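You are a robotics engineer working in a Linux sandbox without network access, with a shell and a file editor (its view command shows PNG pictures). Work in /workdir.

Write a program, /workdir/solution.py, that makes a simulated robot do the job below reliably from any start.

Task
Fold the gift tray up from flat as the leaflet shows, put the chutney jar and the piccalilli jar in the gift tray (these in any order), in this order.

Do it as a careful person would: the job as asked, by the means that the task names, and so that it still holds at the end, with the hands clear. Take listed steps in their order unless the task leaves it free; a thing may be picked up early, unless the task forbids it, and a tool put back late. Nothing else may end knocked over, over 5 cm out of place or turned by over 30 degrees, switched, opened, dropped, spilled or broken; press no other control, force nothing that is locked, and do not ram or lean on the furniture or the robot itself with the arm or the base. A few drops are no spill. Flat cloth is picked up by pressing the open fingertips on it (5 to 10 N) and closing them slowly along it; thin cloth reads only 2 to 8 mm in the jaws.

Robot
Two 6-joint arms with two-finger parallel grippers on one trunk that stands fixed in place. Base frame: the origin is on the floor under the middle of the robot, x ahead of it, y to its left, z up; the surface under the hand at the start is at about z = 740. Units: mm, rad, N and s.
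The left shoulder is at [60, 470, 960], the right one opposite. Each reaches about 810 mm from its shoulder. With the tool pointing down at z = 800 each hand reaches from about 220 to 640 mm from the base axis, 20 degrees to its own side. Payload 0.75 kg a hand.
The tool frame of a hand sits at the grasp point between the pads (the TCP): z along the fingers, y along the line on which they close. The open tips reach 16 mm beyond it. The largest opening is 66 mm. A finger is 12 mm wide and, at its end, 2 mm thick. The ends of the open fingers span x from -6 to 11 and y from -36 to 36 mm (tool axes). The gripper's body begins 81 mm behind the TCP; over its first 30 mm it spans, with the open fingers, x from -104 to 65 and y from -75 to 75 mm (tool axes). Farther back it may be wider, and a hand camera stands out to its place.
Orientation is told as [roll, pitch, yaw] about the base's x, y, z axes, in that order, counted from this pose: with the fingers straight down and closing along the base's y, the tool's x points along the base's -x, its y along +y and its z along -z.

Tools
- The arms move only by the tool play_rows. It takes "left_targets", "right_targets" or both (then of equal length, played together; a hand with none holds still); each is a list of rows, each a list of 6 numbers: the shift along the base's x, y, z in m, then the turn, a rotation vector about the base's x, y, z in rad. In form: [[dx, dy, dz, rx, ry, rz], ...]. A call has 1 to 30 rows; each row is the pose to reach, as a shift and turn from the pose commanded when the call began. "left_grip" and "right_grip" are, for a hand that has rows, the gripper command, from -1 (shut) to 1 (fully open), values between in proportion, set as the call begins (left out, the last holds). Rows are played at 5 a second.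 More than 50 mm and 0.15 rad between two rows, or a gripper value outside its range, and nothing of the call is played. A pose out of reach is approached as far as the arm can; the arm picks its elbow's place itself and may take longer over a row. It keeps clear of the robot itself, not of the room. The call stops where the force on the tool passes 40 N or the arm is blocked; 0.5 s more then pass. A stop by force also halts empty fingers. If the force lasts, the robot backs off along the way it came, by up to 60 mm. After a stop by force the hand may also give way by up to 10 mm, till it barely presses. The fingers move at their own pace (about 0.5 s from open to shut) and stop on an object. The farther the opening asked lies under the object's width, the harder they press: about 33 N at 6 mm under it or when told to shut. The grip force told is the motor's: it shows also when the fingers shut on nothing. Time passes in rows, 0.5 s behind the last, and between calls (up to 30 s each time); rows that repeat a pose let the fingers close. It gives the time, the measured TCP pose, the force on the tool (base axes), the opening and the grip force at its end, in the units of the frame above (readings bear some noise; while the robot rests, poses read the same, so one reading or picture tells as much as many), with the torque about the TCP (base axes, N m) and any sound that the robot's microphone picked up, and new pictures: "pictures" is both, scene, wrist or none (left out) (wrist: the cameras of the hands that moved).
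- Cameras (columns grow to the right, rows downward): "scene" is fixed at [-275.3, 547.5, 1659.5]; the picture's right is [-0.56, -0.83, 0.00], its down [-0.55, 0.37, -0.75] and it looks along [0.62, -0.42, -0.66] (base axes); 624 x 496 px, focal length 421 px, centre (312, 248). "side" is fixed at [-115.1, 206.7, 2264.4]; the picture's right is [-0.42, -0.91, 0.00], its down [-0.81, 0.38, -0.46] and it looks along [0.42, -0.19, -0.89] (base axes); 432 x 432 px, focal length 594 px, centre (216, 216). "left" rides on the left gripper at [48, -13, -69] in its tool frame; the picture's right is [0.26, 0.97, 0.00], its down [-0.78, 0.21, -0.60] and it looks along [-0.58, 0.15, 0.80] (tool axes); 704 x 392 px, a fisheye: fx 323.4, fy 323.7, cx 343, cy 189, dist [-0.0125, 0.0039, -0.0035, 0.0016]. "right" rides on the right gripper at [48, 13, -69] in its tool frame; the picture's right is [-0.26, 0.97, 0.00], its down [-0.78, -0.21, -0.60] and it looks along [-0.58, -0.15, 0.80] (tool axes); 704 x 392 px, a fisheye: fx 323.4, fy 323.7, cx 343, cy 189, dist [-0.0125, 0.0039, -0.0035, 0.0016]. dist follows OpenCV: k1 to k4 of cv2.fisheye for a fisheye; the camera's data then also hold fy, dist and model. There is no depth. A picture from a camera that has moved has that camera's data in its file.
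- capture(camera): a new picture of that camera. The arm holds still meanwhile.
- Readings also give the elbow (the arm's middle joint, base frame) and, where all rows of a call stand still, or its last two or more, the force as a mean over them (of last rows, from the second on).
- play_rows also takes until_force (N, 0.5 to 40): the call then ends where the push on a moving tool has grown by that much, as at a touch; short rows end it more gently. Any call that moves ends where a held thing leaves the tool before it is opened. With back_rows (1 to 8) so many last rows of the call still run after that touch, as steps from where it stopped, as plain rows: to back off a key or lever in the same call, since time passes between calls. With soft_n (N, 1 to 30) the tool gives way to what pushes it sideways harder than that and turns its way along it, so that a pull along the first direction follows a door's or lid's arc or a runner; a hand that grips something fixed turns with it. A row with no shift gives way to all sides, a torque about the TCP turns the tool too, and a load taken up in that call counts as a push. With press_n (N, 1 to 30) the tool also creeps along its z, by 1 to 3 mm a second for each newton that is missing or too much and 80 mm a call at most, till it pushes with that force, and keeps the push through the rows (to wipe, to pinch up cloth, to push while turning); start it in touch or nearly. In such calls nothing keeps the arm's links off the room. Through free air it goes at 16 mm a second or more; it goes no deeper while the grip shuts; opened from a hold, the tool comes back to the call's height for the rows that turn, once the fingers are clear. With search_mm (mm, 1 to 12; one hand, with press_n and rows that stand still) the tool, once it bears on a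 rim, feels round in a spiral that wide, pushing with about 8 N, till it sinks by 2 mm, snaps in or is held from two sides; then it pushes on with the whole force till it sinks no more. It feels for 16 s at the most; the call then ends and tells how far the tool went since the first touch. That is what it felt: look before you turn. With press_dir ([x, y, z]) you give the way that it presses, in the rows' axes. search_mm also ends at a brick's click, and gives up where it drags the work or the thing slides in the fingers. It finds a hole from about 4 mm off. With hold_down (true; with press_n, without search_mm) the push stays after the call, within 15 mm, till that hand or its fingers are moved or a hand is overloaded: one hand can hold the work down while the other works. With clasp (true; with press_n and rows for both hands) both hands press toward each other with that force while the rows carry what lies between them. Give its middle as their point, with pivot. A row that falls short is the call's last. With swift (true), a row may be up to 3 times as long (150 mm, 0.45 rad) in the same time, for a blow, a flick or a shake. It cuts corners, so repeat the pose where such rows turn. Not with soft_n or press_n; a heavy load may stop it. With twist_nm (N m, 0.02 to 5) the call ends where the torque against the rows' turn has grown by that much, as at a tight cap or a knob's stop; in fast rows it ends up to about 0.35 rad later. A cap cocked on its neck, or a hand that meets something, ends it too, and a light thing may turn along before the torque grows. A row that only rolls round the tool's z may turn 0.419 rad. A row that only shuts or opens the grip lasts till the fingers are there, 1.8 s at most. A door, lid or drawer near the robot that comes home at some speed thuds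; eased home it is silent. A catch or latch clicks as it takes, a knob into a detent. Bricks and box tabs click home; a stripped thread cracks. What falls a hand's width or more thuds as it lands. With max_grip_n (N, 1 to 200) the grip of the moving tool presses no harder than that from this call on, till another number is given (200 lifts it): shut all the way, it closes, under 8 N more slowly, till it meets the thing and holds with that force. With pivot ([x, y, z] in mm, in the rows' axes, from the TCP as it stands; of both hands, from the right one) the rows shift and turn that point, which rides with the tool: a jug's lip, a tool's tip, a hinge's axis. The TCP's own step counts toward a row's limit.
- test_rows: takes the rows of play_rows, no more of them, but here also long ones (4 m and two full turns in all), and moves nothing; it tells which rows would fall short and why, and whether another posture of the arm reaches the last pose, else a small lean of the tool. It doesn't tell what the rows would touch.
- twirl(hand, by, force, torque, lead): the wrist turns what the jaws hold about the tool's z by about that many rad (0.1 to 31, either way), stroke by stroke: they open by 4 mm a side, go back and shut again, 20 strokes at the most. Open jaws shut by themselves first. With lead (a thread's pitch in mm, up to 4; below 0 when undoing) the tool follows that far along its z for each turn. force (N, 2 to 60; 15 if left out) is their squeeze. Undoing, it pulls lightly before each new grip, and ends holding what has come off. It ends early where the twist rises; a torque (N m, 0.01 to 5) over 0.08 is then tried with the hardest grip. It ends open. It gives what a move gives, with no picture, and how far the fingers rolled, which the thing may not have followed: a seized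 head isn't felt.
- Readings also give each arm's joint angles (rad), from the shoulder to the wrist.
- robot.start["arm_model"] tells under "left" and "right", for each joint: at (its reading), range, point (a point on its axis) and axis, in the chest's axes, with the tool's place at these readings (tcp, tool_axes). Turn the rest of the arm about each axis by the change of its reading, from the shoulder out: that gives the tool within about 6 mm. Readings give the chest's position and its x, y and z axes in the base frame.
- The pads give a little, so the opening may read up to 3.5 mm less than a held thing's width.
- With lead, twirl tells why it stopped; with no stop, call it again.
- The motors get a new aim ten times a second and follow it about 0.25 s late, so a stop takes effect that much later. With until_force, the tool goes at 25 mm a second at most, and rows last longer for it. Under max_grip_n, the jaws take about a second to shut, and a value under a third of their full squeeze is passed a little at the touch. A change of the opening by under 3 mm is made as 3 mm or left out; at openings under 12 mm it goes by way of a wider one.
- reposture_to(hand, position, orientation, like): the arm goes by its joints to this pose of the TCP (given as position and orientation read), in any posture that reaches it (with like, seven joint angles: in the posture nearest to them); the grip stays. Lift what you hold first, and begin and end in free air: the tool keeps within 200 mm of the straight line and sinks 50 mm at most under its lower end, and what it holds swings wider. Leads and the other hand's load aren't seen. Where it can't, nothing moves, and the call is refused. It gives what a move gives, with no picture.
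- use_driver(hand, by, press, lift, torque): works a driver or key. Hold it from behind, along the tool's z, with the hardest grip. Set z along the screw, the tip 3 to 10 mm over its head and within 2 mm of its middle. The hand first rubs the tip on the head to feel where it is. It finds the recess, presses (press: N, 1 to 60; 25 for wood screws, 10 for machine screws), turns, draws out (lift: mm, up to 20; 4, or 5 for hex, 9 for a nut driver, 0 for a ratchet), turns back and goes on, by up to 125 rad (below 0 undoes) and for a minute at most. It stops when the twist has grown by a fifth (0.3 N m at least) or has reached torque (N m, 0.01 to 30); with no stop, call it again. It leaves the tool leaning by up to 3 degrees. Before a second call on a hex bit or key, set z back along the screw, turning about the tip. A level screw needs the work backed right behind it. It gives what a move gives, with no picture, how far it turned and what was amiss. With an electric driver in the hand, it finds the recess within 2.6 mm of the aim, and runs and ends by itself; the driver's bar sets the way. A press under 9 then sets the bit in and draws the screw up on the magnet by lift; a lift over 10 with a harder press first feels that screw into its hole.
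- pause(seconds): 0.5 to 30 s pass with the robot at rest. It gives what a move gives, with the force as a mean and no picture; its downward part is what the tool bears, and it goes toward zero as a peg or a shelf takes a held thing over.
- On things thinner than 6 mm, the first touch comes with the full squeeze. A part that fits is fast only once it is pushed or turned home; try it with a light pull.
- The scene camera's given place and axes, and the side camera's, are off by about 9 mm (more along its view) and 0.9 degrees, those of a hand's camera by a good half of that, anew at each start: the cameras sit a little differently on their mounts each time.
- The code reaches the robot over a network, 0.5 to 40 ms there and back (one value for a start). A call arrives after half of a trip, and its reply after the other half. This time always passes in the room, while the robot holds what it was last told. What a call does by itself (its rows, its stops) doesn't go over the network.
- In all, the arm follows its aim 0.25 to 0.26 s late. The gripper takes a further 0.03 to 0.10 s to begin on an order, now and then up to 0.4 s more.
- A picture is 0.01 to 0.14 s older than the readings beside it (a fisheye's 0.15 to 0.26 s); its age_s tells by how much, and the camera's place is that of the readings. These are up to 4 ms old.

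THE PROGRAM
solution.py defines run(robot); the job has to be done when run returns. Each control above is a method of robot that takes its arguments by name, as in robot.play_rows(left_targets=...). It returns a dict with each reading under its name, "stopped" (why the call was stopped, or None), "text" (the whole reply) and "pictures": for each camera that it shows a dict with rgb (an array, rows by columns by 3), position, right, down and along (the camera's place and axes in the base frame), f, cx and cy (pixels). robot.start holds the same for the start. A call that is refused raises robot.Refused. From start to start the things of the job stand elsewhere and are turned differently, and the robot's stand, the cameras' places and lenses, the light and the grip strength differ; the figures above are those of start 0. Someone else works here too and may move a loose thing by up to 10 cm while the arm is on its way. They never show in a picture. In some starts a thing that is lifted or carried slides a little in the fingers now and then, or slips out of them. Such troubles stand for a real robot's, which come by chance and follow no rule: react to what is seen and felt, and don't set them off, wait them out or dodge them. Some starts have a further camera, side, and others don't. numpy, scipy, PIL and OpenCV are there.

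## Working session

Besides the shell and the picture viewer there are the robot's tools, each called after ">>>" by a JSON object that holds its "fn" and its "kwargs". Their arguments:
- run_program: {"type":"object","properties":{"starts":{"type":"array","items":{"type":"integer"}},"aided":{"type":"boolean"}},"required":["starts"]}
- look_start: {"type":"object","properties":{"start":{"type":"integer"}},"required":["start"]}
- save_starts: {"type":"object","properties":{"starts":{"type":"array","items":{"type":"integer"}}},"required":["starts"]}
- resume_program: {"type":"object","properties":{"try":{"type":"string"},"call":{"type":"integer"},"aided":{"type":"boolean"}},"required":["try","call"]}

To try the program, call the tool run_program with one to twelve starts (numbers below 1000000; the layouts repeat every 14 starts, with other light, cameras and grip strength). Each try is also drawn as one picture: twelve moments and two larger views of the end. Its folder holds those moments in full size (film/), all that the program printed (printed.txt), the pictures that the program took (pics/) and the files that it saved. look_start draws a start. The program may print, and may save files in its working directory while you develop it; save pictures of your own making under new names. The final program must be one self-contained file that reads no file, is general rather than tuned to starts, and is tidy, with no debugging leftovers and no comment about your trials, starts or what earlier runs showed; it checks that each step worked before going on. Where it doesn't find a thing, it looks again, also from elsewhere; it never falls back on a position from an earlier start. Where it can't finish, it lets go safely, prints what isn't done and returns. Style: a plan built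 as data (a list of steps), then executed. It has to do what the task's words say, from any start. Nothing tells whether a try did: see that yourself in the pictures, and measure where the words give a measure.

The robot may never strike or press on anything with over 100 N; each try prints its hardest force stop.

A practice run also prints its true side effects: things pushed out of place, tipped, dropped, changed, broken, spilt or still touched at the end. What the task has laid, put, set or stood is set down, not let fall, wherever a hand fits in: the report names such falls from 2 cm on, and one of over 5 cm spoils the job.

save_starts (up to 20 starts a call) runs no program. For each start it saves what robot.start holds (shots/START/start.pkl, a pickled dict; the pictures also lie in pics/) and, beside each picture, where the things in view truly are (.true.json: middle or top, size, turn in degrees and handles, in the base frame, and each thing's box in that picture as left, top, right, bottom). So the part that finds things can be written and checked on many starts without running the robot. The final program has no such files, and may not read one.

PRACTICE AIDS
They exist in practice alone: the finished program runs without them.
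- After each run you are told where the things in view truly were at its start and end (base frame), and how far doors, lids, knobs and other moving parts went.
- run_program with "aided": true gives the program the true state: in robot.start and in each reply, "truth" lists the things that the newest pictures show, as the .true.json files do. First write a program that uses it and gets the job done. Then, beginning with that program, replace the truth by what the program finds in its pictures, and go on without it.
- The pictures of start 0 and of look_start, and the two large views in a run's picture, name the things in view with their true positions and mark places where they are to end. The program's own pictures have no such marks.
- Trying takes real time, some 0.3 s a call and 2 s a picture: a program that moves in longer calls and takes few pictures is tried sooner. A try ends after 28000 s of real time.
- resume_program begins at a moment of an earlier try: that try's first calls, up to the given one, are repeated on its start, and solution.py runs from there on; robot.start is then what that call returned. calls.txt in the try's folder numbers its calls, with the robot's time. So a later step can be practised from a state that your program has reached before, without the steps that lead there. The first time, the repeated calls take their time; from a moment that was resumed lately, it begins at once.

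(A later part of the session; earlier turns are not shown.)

>>> {"fn": "run_program", "kwargs": {"starts": [11,6,3], "aided": true}}

```text
start 11: the program ran to its end; ended at 101 s after 51 calls; force stops 0; side effects: none; picture: runs/014_start11/film.png
truly, at the start (base frame, mm): gift tray middle [401.0, -32.0, 741.0], turned 16.0 degrees; chutney jar middle [456.0, 213.0, 762.0], turned 161.0 degrees; gift tray inside top [400.0, -28.0, 742.0], turned 16.0 degrees; piccalilli jar middle [236.0, -280.0, 762.0], turned -87.0 degrees; gift tray front wall middle [424.0, -111.0, 741.0], turned to -0.0 degrees (shut 90.0, open 0.0); gift tray left front ear middle [320.0, -139.0, 741.0], turned to -0.0 degrees (shut 90.0, open 0.0); gift tray right front ear middle [527.0, -79.0, 741.0], turned to -0.0 degrees (shut 90.0, open 0.0); gift tray left outer wall middle [294.0, -63.0, 741.0], turned to 0.0 degrees (shut 90.0, open 0.0); gift tray left back ear middle [276.0, 16.0, 741.0], turned to 0.0 degrees (shut 90.0, open 0.0); gift tray left wall top middle [267.0, -71.0, 741.0], turned to -0.0 degrees (shut 90.0, open 0.0); gift tray back wall middle [379.0, 47.0, 741.0], turned to -0.0 degrees (shut 90.0, open 0.0); gift tray left inner wall middle [240.0, -78.0, 741.0], turned to -0.0 degrees (shut 90.0, open 0.0); gift tray right outer wall middle [509.0, -1.0, 741.0], turned to 0.0 degrees (shut 90.0, open 0.0); gift tray right wall top middle [536.0, 7.0, 741.0], turned to -0.0 degrees (shut 90.0, open 0.0); gift tray right inner wall middle [563.0, 15.0, 741.0], turned to -0.0 degrees (shut 90.0, open 0.0); gift tray right back ear middle [483.0, 76.0, 741.0], turned to -0.0 degrees (shut 90.0, open 0.0)
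truly, at the end (base frame, mm): gift tray middle [393.0, -7.0, 741.0], turned 21.0 degrees; chutney jar middle [456.0, 213.0, 762.0], turned 161.0 degrees; gift tray inside top [391.0, -4.0, 742.0], turned 21.0 degrees; piccalilli jar middle [236.0, -280.0, 762.0], turned -87.0 degrees; gift tray front wall middle [422.0, -84.0, 741.0], turned to 0.5 degrees (shut 90.0, open 0.0); gift tray left front ear middle [321.0, -121.0, 741.0], turned to 0.4 degrees (shut 90.0, open 0.0); gift tray right back ear middle [464.0, 107.0, 741.0], turned to 0.4 degrees (shut 90.0, open 0.0); gift tray back wall middle [363.0, 69.0, 741.0], turned to 0.0 degrees (shut 90.0, open 0.0); gift tray left outer wall middle [288.0, -48.0, 741.0], turned to 0.0 degrees (shut 90.0, open 0.0); gift tray right outer wall middle [497.0, 33.0, 741.0], turned to 0.1 degrees (shut 90.0, open 0.0); gift tray left wall top middle [262.0, -58.0, 741.0], turned to -0.0 degrees (shut 90.0, open 0.0); gift tray right wall top middle [523.0, 43.0, 741.0], turned to 0.0 degrees (shut 90.0, open 0.0); gift tray right front ear middle [522.0, -43.0, 741.0], turned to 0.5 degrees (shut 90.0, open 0.0); gift tray left inner wall middle [236.0, -68.0, 741.0], turned to 0.0 degrees (shut 90.0, open 0.0); gift tray left back ear middle [263.0, 29.0, 741.0], turned to 0.6 degrees (shut 90.0, open 0.0); gift tray right inner wall middle [549.0, 54.0, 741.0], turned to -0.0 degrees (shut 90.0, open 0.0)
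truly, parts that move: gift tray front wall turns from 90 (shut) to 0 (open) degrees: -0 at the start, -0 to 9.6 on the way, 0.5 at the end; gift tray left front ear turns from 90 (shut) to 0 (open) degrees: -0 at the start, -0 to 0.5 on the way, 0.4 at the end; gift tray right front ear turns from 90 (shut) to 0 (open) degrees: -0 at the start, -0 to 0.5 on the way, 0.5 at the end; gift tray left outer wall turns from 90 (shut) to 0 (open) degrees: 0 at the start, 0 to 0.3 on the way, 0 at the end; gift tray left back ear turns from 90 (shut) to 0 (open) degrees: 0 at the start, 0 to 0.7 on the way, 0.6 at the end; gift tray left wall top turns from 90 (shut) to 0 (open) degrees: -0 at the start, -0 to -0 on the way, -0 at the end; gift tray back wall turns from 90 (shut) to 0 (open) degrees: -0 at the start, -0 to 1.9 on the way, 0 at the end; gift tray left inner wall turns from 90 (shut) to 0 (open) degrees: -0 at the start, -0 to -0 on the way, 0 at the end

start 6: the program ran to its end; ended at 85 s after 40 calls; force stops 0; side effects: none; picture: runs/014_start6/film.png
truly, at the start (base frame, mm): gift tray middle [372.0, -61.0, 741.0], turned -24.0 degrees; chutney jar middle [451.0, 257.0, 762.0], turned -40.0 degrees; gift tray inside top [374.0, -58.0, 742.0], turned -24.0 degrees; piccalilli jar middle [547.0, -341.0, 762.0], turned 119.0 degrees; gift tray left back ear middle [306.0, 56.0, 741.0], turned to 0.0 degrees (shut 90.0, open 0.0); gift tray back wall middle [405.0, 14.0, 741.0], turned to -0.0 degrees (shut 90.0, open 0.0); gift tray left outer wall middle [270.0, -16.0, 741.0], turned to 0.0 degrees (shut 90.0, open 0.0); gift tray left wall top middle [244.0, -5.0, 741.0], turned to -0.0 degrees (shut 90.0, open 0.0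); gift tray left inner wall middle [218.0, 6.0, 741.0], turned to -0.0 degrees (shut 90.0, open 0.0); gift tray right back ear middle [503.0, -31.0, 741.0], turned to -0.0 degrees (shut 90.0, open 0.0); gift tray left front ear middle [241.0, -92.0, 741.0], turned to -0.0 degrees (shut 90.0, open 0.0); gift tray front wall middle [339.0, -137.0, 741.0], turned to -0.0 degrees (shut 90.0, open 0.0); gift tray right outer wall middle [475.0, -106.0, 741.0], turned to 0.0 degrees (shut 90.0, open 0.0); gift tray right wall top middle [501.0, -118.0, 741.0], turned to -0.0 degrees (shut 90.0, open 0.0); gift tray right front ear middle [439.0, -178.0, 741.0], turned to -0.0 degrees (shut 90.0, open 0.0); gift tray right inner wall middle [526.0, -129.0, 741.0], turned to -0.0 degrees (shut 90.0, open 0.0)
truly, at the end (base frame, mm): gift tray middle [356.0, -41.0, 741.0], turned -29.0 degrees; chutney jar middle [451.0, 257.0, 762.0], turned -40.0 degrees; gift tray inside top [358.0, -37.0, 742.0], turned -29.0 degrees; piccalilli jar middle [547.0, -341.0, 762.0], turned 119.0 degrees; gift tray back wall middle [396.0, 31.0, 741.0], turned to 0.0 degrees (shut 90.0, open 0.0); gift tray front wall middle [315.0, -112.0, 741.0], turned to 0.8 degrees (shut 90.0, open 0.0); gift tray right outer wall middle [453.0, -96.0, 741.0], turned to 0.1 degrees (shut 90.0, open 0.0); gift tray right back ear middle [489.0, -23.0, 741.0], turned to 0.2 degrees (shut 90.0, open 0.0); gift tray left outer wall middle [258.0, 14.0, 741.0], turned to 0.0 degrees (shut 90.0, open 0.0); gift tray left back ear middle [301.0, 82.0, 741.0], turned to 0.2 degrees (shut 90.0, open 0.0); gift tray right front ear middle [410.0, -164.0, 741.0], turned to 0.1 degrees (shut 90.0, open 0.0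); gift tray left front ear middle [222.0, -58.0, 741.0], turned to 0.1 degrees (shut 90.0, open 0.0); gift tray right wall top middle [478.0, -109.0, 741.0], turned to 0.0 degrees (shut 90.0, open 0.0); gift tray left wall top middle [233.0, 28.0, 741.0], turned to 0.0 degrees (shut 90.0, open 0.0); gift tray right inner wall middle [502.0, -123.0, 741.0], turned to 0.0 degrees (shut 90.0, open 0.0); gift tray left inner wall middle [209.0, 42.0, 741.0], turned to 0.0 degrees (shut 90.0, open 0.0)
truly, parts that move: gift tray left back ear turns from 90 (shut) to 0 (open) degrees: 0 at the start, 0 to 0.2 on the way, 0.2 at the end; gift tray back wall turns from 90 (shut) to 0 (open) degrees: -0 at the start, -0 to 3 on the way, 0 at the end; gift tray left outer wall turns from 90 (shut) to 0 (open) degrees: 0 at the start, 0 to 0.1 on the way, 0 at the end; gift tray left wall top turns from 90 (shut) to 0 (open) degrees: -0 at the start, -0 to -0 on the way, 0 at the end; gift tray left inner wall turns from 90 (shut) to 0 (open) degrees: -0 at the start, -0 to -0 on the way, 0 at the end; gift tray right back ear turns from 90 (shut) to 0 (open) degrees: -0 at the start, -0 to 0.2 on the way, 0.2 at the end; gift tray left front ear turns from 90 (shut) to 0 (open) degrees: -0 at the start, -0 to 0.2 on the way, 0.1 at the end; gift tray front wall turns from 90 (shut) to 0 (open) degrees: -0 at the start, -0 to 2.6 on the way, 0.8 at the end
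nd, s)[::2] - (edge, 0), P(other, 0)[::2] - (hx, 0))
    ~~~~~~~~^^^^^^^^^^^^^^^^^^^^^^^^^^^^^^^^^^^^^^^^^^^^^^^^^^^^^^^^^^^^^^^^^^^^^^^^^^^^^^^^^^^
  File "solution.py", line 576, in move
    raise Trouble(f"the {hand} hand cannot reach there")
<run_path>.Trouble: the right hand cannot reach there

start 3: the program ran to its end; ended at 58 s after 28 calls; force stops 0; side effects: none; picture: runs/014_start3/film.png
truly, at the start (base frame, mm): gift tray middle [434.0, 49.0, 741.0], turned 111.0 degrees; chutney jar middle [289.0, 323.0, 762.0], turned 83.0 degrees; gift tray inside top [430.0, 48.0, 742.0], turned 111.0 degrees; piccalilli jar middle [427.0, -315.0, 762.0], turned -78.0 degrees; gift tray left back ear middle [397.0, -80.0, 741.0], turned to 0.0 degrees (shut 90.0, open 0.0); gift tray right back ear middle [320.0, 121.0, 741.0], turned to -0.0 degrees (shut 90.0, open 0.0); gift tray back wall middle [357.0, 20.0, 741.0], turned to -0.0 degrees (shut 90.0, open 0.0); gift tray right outer wall middle [394.0, 154.0, 741.0], turned to 0.0 degrees (shut 90.0, open 0.0); gift tray right wall top middle [384.0, 180.0, 741.0], turned to -0.0 degrees (shut 90.0, open 0.0); gift tray left wall top middle [484.0, -82.0, 741.0], turned to -0.0 degrees (shut 90.0, open 0.0); gift tray left outer wall middle [473.0, -56.0, 741.0], turned to 0.0 degrees (shut 90.0, open 0.0); gift tray right inner wall middle [374.0, 206.0, 741.0], turned to -0.0 degrees (shut 90.0, open 0.0); gift tray left inner wall middle [493.0, -108.0, 741.0], turned to -0.0 degrees (shut 90.0, open 0.0); gift tray right front ear middle [471.0, 178.0, 741.0], turned to -0.0 degrees (shut 90.0, open 0.0); gift tray front wall middle [510.0, 78.0, 741.0], turned to -0.0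 degrees (shut 90.0, open 0.0); gift tray left front ear middle [547.0, -23.0, 741.0], turned to -0.0 degrees (shut 90.0, open 0.0)
truly, at the end (base frame, mm): gift tray middle [402.0, 86.0, 741.0], turned 109.0 degrees; chutney jar middle [289.0, 323.0, 762.0], turned 83.0 degrees; gift tray inside top [399.0, 84.0, 742.0], turned 109.0 degrees; piccalilli jar middle [427.0, -315.0, 762.0], turned -78.0 degrees; gift tray right outer wall middle [365.0, 191.0, 741.0], turned to 0.0 degrees (shut 90.0, open 0.0); gift tray right wall top middle [356.0, 218.0, 741.0], turned to 0.0 degrees (shut 90.0, open 0.0); gift tray right front ear middle [442.0, 214.0, 741.0], turned to 0.0 degrees (shut 90.0, open 0.0); gift tray right back ear middle [291.0, 161.0, 741.0], turned to -0.0 degrees (shut 90.0, open 0.0); gift tray front wall middle [480.0, 113.0, 741.0], turned to 0.3 degrees (shut 90.0, open 0.0); gift tray right inner wall middle [346.0, 244.0, 741.0], turned to 0.0 degrees (shut 90.0, open 0.0); gift tray left inner wall middle [458.0, -73.0, 741.0], turned to 0.4 degrees (shut 90.0, open 0.0); gift tray back wall middle [325.0, 58.0, 741.0], turned to 0.2 degrees (shut 90.0, open 0.0); gift tray left back ear middle [362.0, -43.0, 741.0], turned to 0.0 degrees (shut 90.0, open 0.0); gift tray left wall top middle [449.0, -47.0, 741.0], turned to 0.3 degrees (shut 90.0, open 0.0); gift tray left outer wall middle [440.0, -20.0, 741.0], turned to 0.0 degrees (shut 90.0, open 0.0); gift tray left front ear middle [514.0, 11.0, 741.0], turned to 0.0 degrees (shut 90.0, open 0.0)
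truly, parts that move: gift tray left back ear turns from 90 (shut) to 0 (open) degrees: 0 at the start, 0 to 0 on the way, 0 at the end; gift tray right back ear turns from 90 (shut) to 0 (open) degrees: -0 at the start, -0 to -0 on the way, -0 at the end; gift tray back wall turns from 90 (shut) to 0 (open) degrees: -0 at the start, -0 to 0.2 on the way, 0.2 at the end; gift tray right outer wall turns from 90 (shut) to 0 (open) degrees: 0 at the start, 0 to 0.2 on the way, 0 at the end; gift tray right wall top turns from 90 (shut) to 0 (open) degrees: -0 at the start, -0.1 to -0 on the way, 0 at the end; gift tray left wall top turns from 90 (shut) to 0 (open) degrees: -0 at the start, -0 to 5.7 on the way, 0.3 at the end; gift tray left outer wall turns from 90 (shut) to 0 (open) degrees: 0 at the start, 0 to 0.5 on the way, 0 at the end; gift tray right inner wall turns from 90 (shut) to 0 (open) degrees: -0 at the start, -0 to -0 on the way, 0 at the end
```

```bash
cd /workdir; for d in runs/014_*; do echo $d; cut -c1-150 $d/out.txt | head -75; done
```

```text
runs/014_start11
## survey call 4 t=12
== tilt 15 right -20 [400.9 -30. ]
   T 9  [411.0, -39.0, 741.0] 15.0 0 
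down [5.1 1.7] [2.4 5.7] drag [9.6 1.6] [26.8  6. ] lift [-5.3 16.9] [27.4  6.3]
   T 10  [411.0, -40.0, 741.0] 15.0 0 W-=1
== tilt 30 right -20 [397.9 -23.7]
   T 14  [409.0, -35.0, 741.0] 13.0 0 
down [4.4 2.1] [2.4 5.7] drag [12.2  2.3] [23.9  6.2] lift [-5.9 14.6] [25.2  5.9]
   T 15  [409.0, -36.0, 741.0] 13.0 0 
== tilt 42 right -20 [396.2 -19.9]
   T 19  [407.0, -32.0, 741.0] 11.0 0 
down [7.3 2.6] [0.2 5.6] drag [12.4  2.6] [23.9  5.9] lift [-6.3 18.1] [25.1  6. ]
   T 20  [407.0, -33.0, 741.0] 11.0 0 
== tilt 58 right -20 [393.2 -17.6]
   T 24  [398.0, -22.0, 741.0] 11.0 0 
down [4.5 2.9] [0.9 5.7] drag [4.6 2.9] [25.3  6. ] lift [ 3.6 11.9] [25.5  5.9]
   T 25  [399.0, -22.0, 741.0] 12.0 0 W-=10
   T 26 released [387.0, -8.0, 741.0] 12.0 0 
== tilt 15 left -20 [387.6  -7.4]
   T 32  [398.0, 0.0, 741.0] 15.0 0 
down [4.7 1.1] [0.3 5.6] drag [4.5 1.1] [10.2  5.9] lift [-12.  18.] [12.4  5.7]
   T 33  [399.0, 0.0, 741.0] 15.0 0 
== tilt 30 left -20 [388.9  -8.6]
   T 37  [401.0, -2.0, 741.0] 17.0 0 
down [3.1 1.6] [0.5 5.6] drag [3.8 1.6] [10.7  5.8] lift [-14.   17.3] [12.2  6. ]
   T 38  [401.0, -1.0, 741.0] 17.0 0 
== tilt 42 left -20 [389.7  -8.7]
   T 42  [401.0, 0.0, 741.0] 18.0 0 
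down [5.5 2. ] [0.5 5.8] drag [5.6 1.7] [9.2 5.7] lift [-10.1  16.1] [12.2  5.8]
   T 43  [401.0, 2.0, 741.0] 19.0 0 e-+=1
== tilt 58 left -20 [389.8  -6.8]
   T 47  [402.0, 1.0, 741.0] 21.0 0 e-+=1
down [4.2 2.1] [-0.4  5.9] drag [4.2 1.9] [7.5 5.4] lift [2.4 4.1] [7.6 5.5]
   T 48  [403.0, 0.0, 741.0] 21.0 0 W+=2 e-+=1
runs/014_start3
## survey call 4 t=12
== tilt 15 right 40 [438.   48.6]
   T 9  [441.0, 44.0, 741.0] 110.0 0 
down [1.9 0.8] [2.7 6.6] drag [7.2 0.8] [27.   6.8] lift [-10.6  19.2] [28.3  6.7]
   T 10  [441.0, 43.0, 741.0] 110.0 0 
== tilt 30 right 40 [432.9  57.6]
   T 14  [435.0, 53.0, 741.0] 110.0 0 
down [3.3 1.3] [1.8 6.4] drag [6.7 1.2] [26.9  6.8] lift [-11.8  15.2] [27.5  6.7]
   T 15  [435.0, 52.0, 741.0] 110.0 0 
== tilt 42 right 40 [425.4  67.3]
   T 19  [426.0, 62.0, 741.0] 110.0 0 
down [6.8 1.6] [2.  6.4] drag [6.9 1.6] [26.8  6.7] lift [-12.5  14. ] [27.4  6.6]
   T 20  [426.0, 61.0, 741.0] 110.0 0 
== tilt 58 right 40 [416.4  75.8]
   T 24  [416.0, 71.0, 741.0] 110.0 0 
down [6.1 2.2] [1.9 6.5] drag [6.  2.1] [26.4  6.6] lift [ 4.9 13.4] [26.9  6.5]
   T 25  [416.0, 71.0, 741.0] 110.0 0 T-=6 F-=6
   T 26 released [402.0, 86.0, 741.0] 109.0 0 
runs/014_start6
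## survey call 4 t=14
== tilt 15 right -90 [376.3 -57.2]
   T 9  [378.0, -70.0, 741.0] -24.0 0 
down [5.8 0.8] [0.9 5.3] drag [5.4 0.3] [11.7  4.9] lift [-11.2  19.5] [12.3  4.9]
   T 10  [380.0, -67.0, 741.0] -24.0 0 
== tilt 30 right -90 [375.1 -50.9]
   T 14  [376.0, -61.0, 741.0] -24.0 0 
down [3.1 1.3] [2.  5.4] drag [2.8 1.2] [11.6  5.3] lift [-5.5 13.4] [11.6  5.2]
   T 15  [377.0, -53.0, 744.0] -26.0 3 W-=3 W+=3
   T 16 released [369.0, -42.0, 741.0] -26.0 0 W-=1
== tilt 42 right -90 [374.5 -37.3]
   T 19  [374.0, -50.0, 741.0] -26.0 0 W-=1
down [6.3 1.3] [3.5 5.4] drag [5.8 1.4] [12.1  5.4] lift [ 0.9 10.8] [11.7  5.2]
   T 20  [375.0, -46.0, 743.0] -27.0 2 W-=2 W+=2
   T 21 released [368.0, -34.0, 741.0] -27.0 0 W-=1
== tilt 58 right -90 [370.5 -30.2]
   T 24  [371.0, -41.0, 741.0] -27.0 0 W-=1
down [4.4 1.1] [1.9 5.4] drag [4.2 1.1] [10.3  5.1] lift [-2.2  9.8] [10.1  5.2]
   T 25  [372.0, -35.0, 743.0] -29.0 2 W-=2 W+=2
   T 26 released [364.0, -26.0, 741.0] -29.0 0 W-=1
== tilt 15 left -20 [367.6 -22.9]
   T 32  [368.0, -20.0, 741.0] -29.0 0 W-=1
down [2.6 0.7] [3.3 5.2] drag [7.3 1. ] [31.3  5.2] lift [-2.6 15.5] [33.3  6.1]
   T 33  [369.0, -19.0, 741.0] -29.0 0 W-=1
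== tilt 30 left -20 [365.2 -28.8]
   T 37  [365.0, -27.0, 741.0] -30.0 0 W-=1
down [3.5 1.7] [0.4 5. ] drag [5.7 1.6] [29.7  5.2] lift [-12.3  15.1] [30.4  5.2]
   T 38  [365.0, -26.0, 741.0] -30.0 0 W-=1
== tilt 42 left -20 [360.2 -38. ]
Traceback (most recent call last):
  File "solution.py", line 751, in run
    try: experiment(job)
         ~~~~~~~~~~^^^^^
  File "solution.py", line 774, in experiment
    rig.move({other: [hold(4), hold(-5)], hand: [T(4, 4, th), T(4, -0.5, th)]}, pace=4, rest=0); line = 'down %s %s' % (P(hand, s)[::2] - (edge, 0), P
    ~~~~~~~~^^^^^^^^^^^^^^^^^^^^^^^^^^^^^^^^^^^^^^^^^^^^^^^^^^^^^^^^^^^^^^^^^^^^^^^^^^^^^^^^^^^
  File "solution.py", line 576, in move
    raise Trouble(f"the {hand} hand cannot reach there")
<run_path>.Trouble: the right hand cannot reach there
```

```bash
cd /workdir; ls; wc -l src/* tools/* exp/*
```

```text
__pycache__
exp
pics
runs
shots
solution.py
src
start0
tools
view
   85 src/a_math.py
  334 src/b_vision.py
   54 src/c_kin.py
  178 src/d_rig.py
   54 src/e_job.py
   49 src/lab.py
  131 src/xlib.py
   22 tools/cal1.py
   18 tools/cal2.py
   24 tools/cal3.py
   24 tools/dv.py
   15 tools/fr.py
   18 tools/fr2.py
   15 tools/fr3.py
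   14 tools/fr4.py
   23 tools/fr5.py
   16 tools/kin.py
    3 tools/mk.sh
   13 tools/mont.py
   12 tools/plot.py
    5 tools/st.py
   16 tools/summ.py
   19 tools/vt.py
   18 exp/e1.py
   18 exp/e2.py
   27 exp/e3.py
   14 exp/e4.py
   22 exp/e5.py
   22 exp/e6.py
   24 exp/e7.py
   26 exp/e8.py
   30 exp/e9.py
    2 exp/state.py
 1345 total
```

```bash
cd /workdir; cat src/a_math.py src/c_kin.py src/d_rig.py
```

```text
import cv2
import numpy as np
from scipy.ndimage import map_coordinates
from scipy.optimize import least_squares
from scipy.spatial.transform import Rotation

# ----------------------------------------------------------------------------
# Poses. Lengths are in mm. A pose is a 4 x 4 matrix. The "hand frame" sits at
# the TCP: y is the line on which the jaws close, z points back along the
# fingers, and it equals the base axes when the orientation reads [0, 0, 0].
# ----------------------------------------------------------------------------

HANDS = ("left", "right")
SIDE = {"left": 1, "right": -1}
OTHER = {"left": "right", "right": "left"}
TABLE = 740.0


def vec(*numbers):
    return np.array(numbers, float)


def unit(v):
    return v / (np.linalg.norm(v, axis=-1, keepdims=True) + 1e-12)


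def turn(rotvec):
    return cv2.Rodrigues(np.array(rotvec, float))[0]


def rotvec(matrix):
    return Rotation.from_matrix(matrix).as_rotvec()


def about_x(degrees):
    return turn([np.radians(degrees), 0, 0])


def about_y(degrees):
    return turn([0, np.radians(degrees), 0])


def about_z(degrees):
    return turn([0, 0, np.radians(degrees)])


def pose(position=(0, 0, 0), rotation=np.eye(3)):
    matrix = np.eye(4)
    matrix[:3, :3] = rotation
    matrix[:3, 3] = position
    return matrix


def inverse(matrix):
    return pose(-matrix[:3, :3].T @ matrix[:3, 3], matrix[:3, :3].T)


def carry(matrix, points):
    return np.asarray(points, float) @ matrix[:3, :3].T + matrix[:3, 3]


def nudge(six):
    return pose(six[:3], turn(six[3:6]))


def unnudge(matrix):
    return np.concatenate([matrix[:3, 3], rotvec(matrix[:3, :3])])


def shifted(matrix, *shift):
    return pose(matrix[:3, 3] + shift, matrix[:3, :3])


def heading(matrix):
    return np.degrees(np.arctan2(matrix[1, 0], matrix[0, 0]))


def wrap(degrees, period=360.0):
    return (degrees + period / 2) % period - period / 2


def read_pose(reply, hand):
    rotation = Rotation.from_euler("xyz", reply[hand + "_orientation"]).as_matrix()
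    return pose(reply[hand + "_position"], rotation)



# ----------------------------------------------------------------------------
# The arms' geometry. Six joints: waist, shoulder, elbow, roll, pitch, roll.
# ----------------------------------------------------------------------------

UPPER_ARM, FOREARM, WRIST = vec(59.55, 0, 300), 300.0, 199.7
TOOL_FLIP = np.diag([-1.0, 1.0, -1.0])
JOINT_AXES = np.array([(0, 0, 1), (0, 1, 0), (0, 1, 0)] * 2, float)
JOINT_AXES[5] = (0, 0, 1)


def shoulder(hand):
    return vec(60, 470 * SIDE[hand], 960)


def joints_for(hand, target):
    """The joint angles that put the hand frame there."""
    tool = target[:3, :3] @ TOOL_FLIP
    wrist = target[:3, 3] - WRIST * tool[:, 2] - shoulder(hand)
    upper, crook = np.linalg.norm(UPPER_ARM), np.arctan2(UPPER_ARM[0], UPPER_ARM[2])
    bend = np.arccos(np.clip((wrist @ wrist - upper ** 2 - FOREARM ** 2) / (2 * upper * FOREARM), -1, 1))
    waist = np.arctan2(wrist[1], wrist[0])
    lean = (np.arctan2(np.hypot(wrist[0], wrist[1]), wrist[2])
            - np.arctan2(FOREARM * np.sin(bend), upper + FOREARM * np.cos(bend)))
    rest = (turn([0, 0, waist]) @ turn([0, lean + bend, 0])).T @ tool
    return vec(waist, lean - crook, bend + crook, np.arctan2(rest[1, 2], rest[0, 2]),
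               np.arccos(np.clip(rest[2, 2], -1, 1)), np.arctan2(rest[2, 1], -rest[2, 0]))


def chain(hand, joints):
    """The hand frame at these joint angles, and a point and the axis of each joint."""
    links = (vec(0, 0, 0), UPPER_ARM, vec(0, 0, FOREARM), vec(0, 0, 0), vec(0, 0, WRIST), vec(0, 0, 0))
    point, rotation, points, axes = shoulder(hand), np.eye(3), [], []
    for angle, axis, link in zip(joints, JOINT_AXES, links):
        points.append(point)
        axes.append(rotation @ axis)
        rotation = rotation @ turn(axis * angle)
        point = point + rotation @ link
    return pose(point, rotation @ TOOL_FLIP), np.array(points), np.array(axes)


def joint_torques(hand, joints, point, force):
    """What a force (N) at a point asks of each joint (N m)."""
    _, points, axes = chain(hand, joints)
    return (np.cross(point - points, force) * axes).sum(1) / 1000


def reach_margin(hand, target):
    """How far the pose is from the arm's limits, in mm (a degree counts as 4 mm)."""
    wrist = target[:3, 3] + WRIST * target[:3, 2] - shoulder(hand)
    joints = joints_for(hand, target)
    angles = min(1.2 - joints[1], 3.0 - abs(joints[3]), joints[4] - 0.12, 2.15 - joints[4], 3.0 - abs(joints[5]))
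    return min(594 - np.linalg.norm(wrist), 4 * np.degrees(angles))


# ----------------------------------------------------------------------------
# Moving and looking. Poses given to the rig are true ones: it makes up for the
# offsets of the joint readings, the joints' friction and the arm's droop.
# ----------------------------------------------------------------------------

OPEN = 66.0
JOINT_SLACK = vec(2.7, 11.5, 7, 2, 3, 0) / 1000  # how far each joint trails its aim


class Trouble(Exception):
    """Something did not go as planned."""


class Arm:
    def __init__(self, hand, reply):
        self.hand = hand
        self.offsets = np.zeros(6)  # true joint angles less the readings
        self.droop = vec(-4, 0, -2.5)  # outward, sideways, up
        self.mount = None
        self.restart(reply)

    def restart(self, reply):
        """After a stop the robot's command is the pose that it reads."""
        self.command = read_pose(reply, self.hand)
        self.joints, self.lag = joints_for(self.hand, self.command), np.zeros(6)

    def aim(self):
        return chain(self.hand, self.joints + self.offsets)[0]

    def true_pose(self, reply):
        return chain(self.hand, joints_for(self.hand, read_pose(reply, self.hand)) + self.offsets)[0]

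    def lead(self, target):
        """The next command, such that the hand comes to the target."""
        joints = joints_for(self.hand, target) - self.offsets
        self.lag = np.clip(self.lag + 5 * (joints - self.joints), -JOINT_SLACK, JOINT_SLACK)
        self.joints = joints
        plain, points, axes = chain(self.hand, joints)
        extra = self.lag @ np.cross(axes, plain[:3, 3] - points) - turn([0, 0, joints[0]]) @ self.droop
        return shifted(plain, *extra)

    def learn_droop(self, reply):
        miss = read_pose(reply, self.hand)[:3, 3] - chain(self.hand, self.joints)[0][:3, 3]
        self.droop = self.droop + 0.7 * np.clip(turn([0, 0, -self.joints[0]]) @ miss, -6, 6)


def row_count(start, end, pace):
    angle = np.linalg.norm(rotvec(end[:3, :3] @ start[:3, :3].T))
    return int(np.ceil(max(np.linalg.norm(end[:3, 3] - start[:3, 3]) / pace, angle / 0.13, 1e-3)))


def straight(start, end, count):
    spin = rotvec(end[:3, :3] @ start[:3, :3].T)
    return [pose(start[:3, 3] + (end[:3, 3] - start[:3, 3]) * share, turn(spin * share) @ start[:3, :3])
            for share in np.arange(1, count + 1) / count]


def swing(hand, start, end):
    """Poses from start to end on which the joints turn evenly and the hand's height does too."""
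    first, last = joints_for(hand, start), joints_for(hand, end)
    count = int(np.ceil(np.abs(last - first).max() / 0.04)) + 1
    fine = []
    for share in np.arange(1, count + 1) / count:
        here = chain(hand, first + (last - first) * share)[0]
        fine.append(pose(start[:3, 3] + (end[:3, 3] - start[:3, 3]) * share, here[:3, :3]))
    kept = [start]
    for here, following in zip(fine, fine[1:]):
        if row_count(kept[-1], following, 28) > 1:
            kept.append(here)
    return kept[1:] + [end]


class Rig:
    def __init__(self, robot):
        self.robot, self.reply = robot, robot.start
        self.arms = {hand: Arm(hand, self.reply) for hand in HANDS}

    def now(self, hand):
        return self.arms[hand].true_pose(self.reply)

    def aim(self, hand):
        return self.arms[hand].aim()

    def opening(self, hand):
        return self.reply[hand + "_gripper_width"]

    def move(self, paths, pace=28, rest=1, grip=None, **options):
        """Plays {hand: [poses]} together, pose by pose, at `pace` mm a row.

        grip is {hand: opening in mm}. Returns why the move stopped, or None.
        """
        rows = {hand: [self.aim(hand)] for hand in paths}
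        for index in range(max(map(len, paths.values()))):
            goals = {hand: path[min(index, len(path) - 1)] for hand, path in paths.items()}
            count = max(row_count(rows[hand][-1], goals[hand], pace) for hand in paths)
            for hand in paths:
                rows[hand] += straight(rows[hand][-1], goals[hand], count)
        for hand in paths:
            rows[hand] = rows[hand][1:] + rows[hand][-1:] * rest
            if min(reach_margin(hand, row) for row in rows[hand]) < 0:
                raise Trouble(f"the {hand} hand cannot reach there")
        total, pictures = len(rows[hand]), options.pop("pictures", None)
        for first in range(0, total, 30):
            call = dict(options, **({"pictures": pictures} if pictures and first + 30 >= total else {}))
            for hand in paths:
                arm, begin = self.arms[hand], self.arms[hand].command
                commands = [arm.lead(row) for row in rows[hand][first:first + 30]]
                call[hand + "_targets"] = [[*((row[:3, 3] - begin[:3, 3]) / 1000).tolist(),
                                            *rotvec(row[:3, :3] @ begin[:3, :3].T).tolist()] for row in commands]
                arm.command = commands[-1]
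                if grip and hand in grip:
                    call[hand + "_grip"] = 2 * grip[hand] / OPEN - 1
            self.reply = self.robot.play_rows(**call)
            stop = self.reply["stopped"] or ("out of reach" if "out of reach" in self.reply["text"] else None)
            if stop:
                for hand in paths:
                    self.arms[hand].restart(self.reply)
                return stop
        return None

    def travel(self, goals, **options):
        """Takes hands through free air to {hand: pose or [poses]}."""
        paths = {}
        for hand, goal in goals.items():
            stations = [self.aim(hand)] + (goal if isinstance(goal, list) else [goal])
            paths[hand] = [row for leg in zip(stations, stations[1:]) for row in swing(hand, *leg)]
        stop = self.move(paths, **options)
        if stop:
            raise Trouble(f"a move through free air was stopped: {stop}")
        for hand in goals:
            self.arms[hand].learn_droop(self.reply)

    def grip(self, hand, opening, **options):
        self.move({hand: [self.aim(hand)]}, grip={hand: opening}, **options)
        return self.opening(hand)

    def wait(self, seconds):
        self.reply = self.robot.pause(seconds=seconds)

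    def view(self, hand):
        """A picture of that hand's camera, placed where it truly is, with the fingers masked."""
        arm = self.arms[hand]
        pictures = self.reply.get("pictures") or {}
        view = View(pictures.get(hand) or self.robot.capture(camera=hand)["pictures"][hand])
        given = inverse(read_pose(self.reply, hand)) @ view.pose
        if arm.mount is None:
            arm.mount = calibrate_mount(view, given, self.opening(hand))
        view.mount = given if arm.mount is None else arm.mount
        view.pose = self.now(hand) @ view.mount
        for side in (1, -1):
            for part in (FINGER_BLADE, FINGER_HEEL):
                view.cover(carry(inverse(view.mount), on_finger(part, side, self.opening(hand))), 3)
        return view


def solve_offsets(sightings, card):
    """The joint offsets of both arms, and the card's pose, from sightings of the still card.

    A sighting is (hand, joint readings, the card in the hand frame, its covariance).
    """
    spread = np.tile(np.radians([1.2, 1.2, 1.5, 3.5, 3.5, 3.5]), 2)
    roughness = np.diag(np.concatenate([[0.7] * 3, np.radians([0.3] * 3)]) ** 2)

    def misses(values):
        offsets = dict(zip(HANDS, (values[:12] * spread).reshape(2, 6)))
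        place, result = on_table(*values[12:]), [values[:12]]
        for hand, joints, seen, covariance in sightings:
            here = chain(hand, joints + offsets[hand])[0]
            miss = unnudge(inverse(here @ seen) @ place)
            result.append(np.linalg.solve(np.linalg.cholesky(covariance + roughness), miss))
            result.append((here[:3, 3] - chain(hand, joints)[0][:3, 3]) / 12)
        return np.concatenate(result)

    first = np.concatenate([np.zeros(12), card[:2, 3], [heading(card)]])
    values = least_squares(misses, least_squares(misses, first).x, loss="soft_l1", f_scale=2).x
    return dict(zip(HANDS, (values[:12] * spread).reshape(2, 6))), on_table(*values[12:])
```

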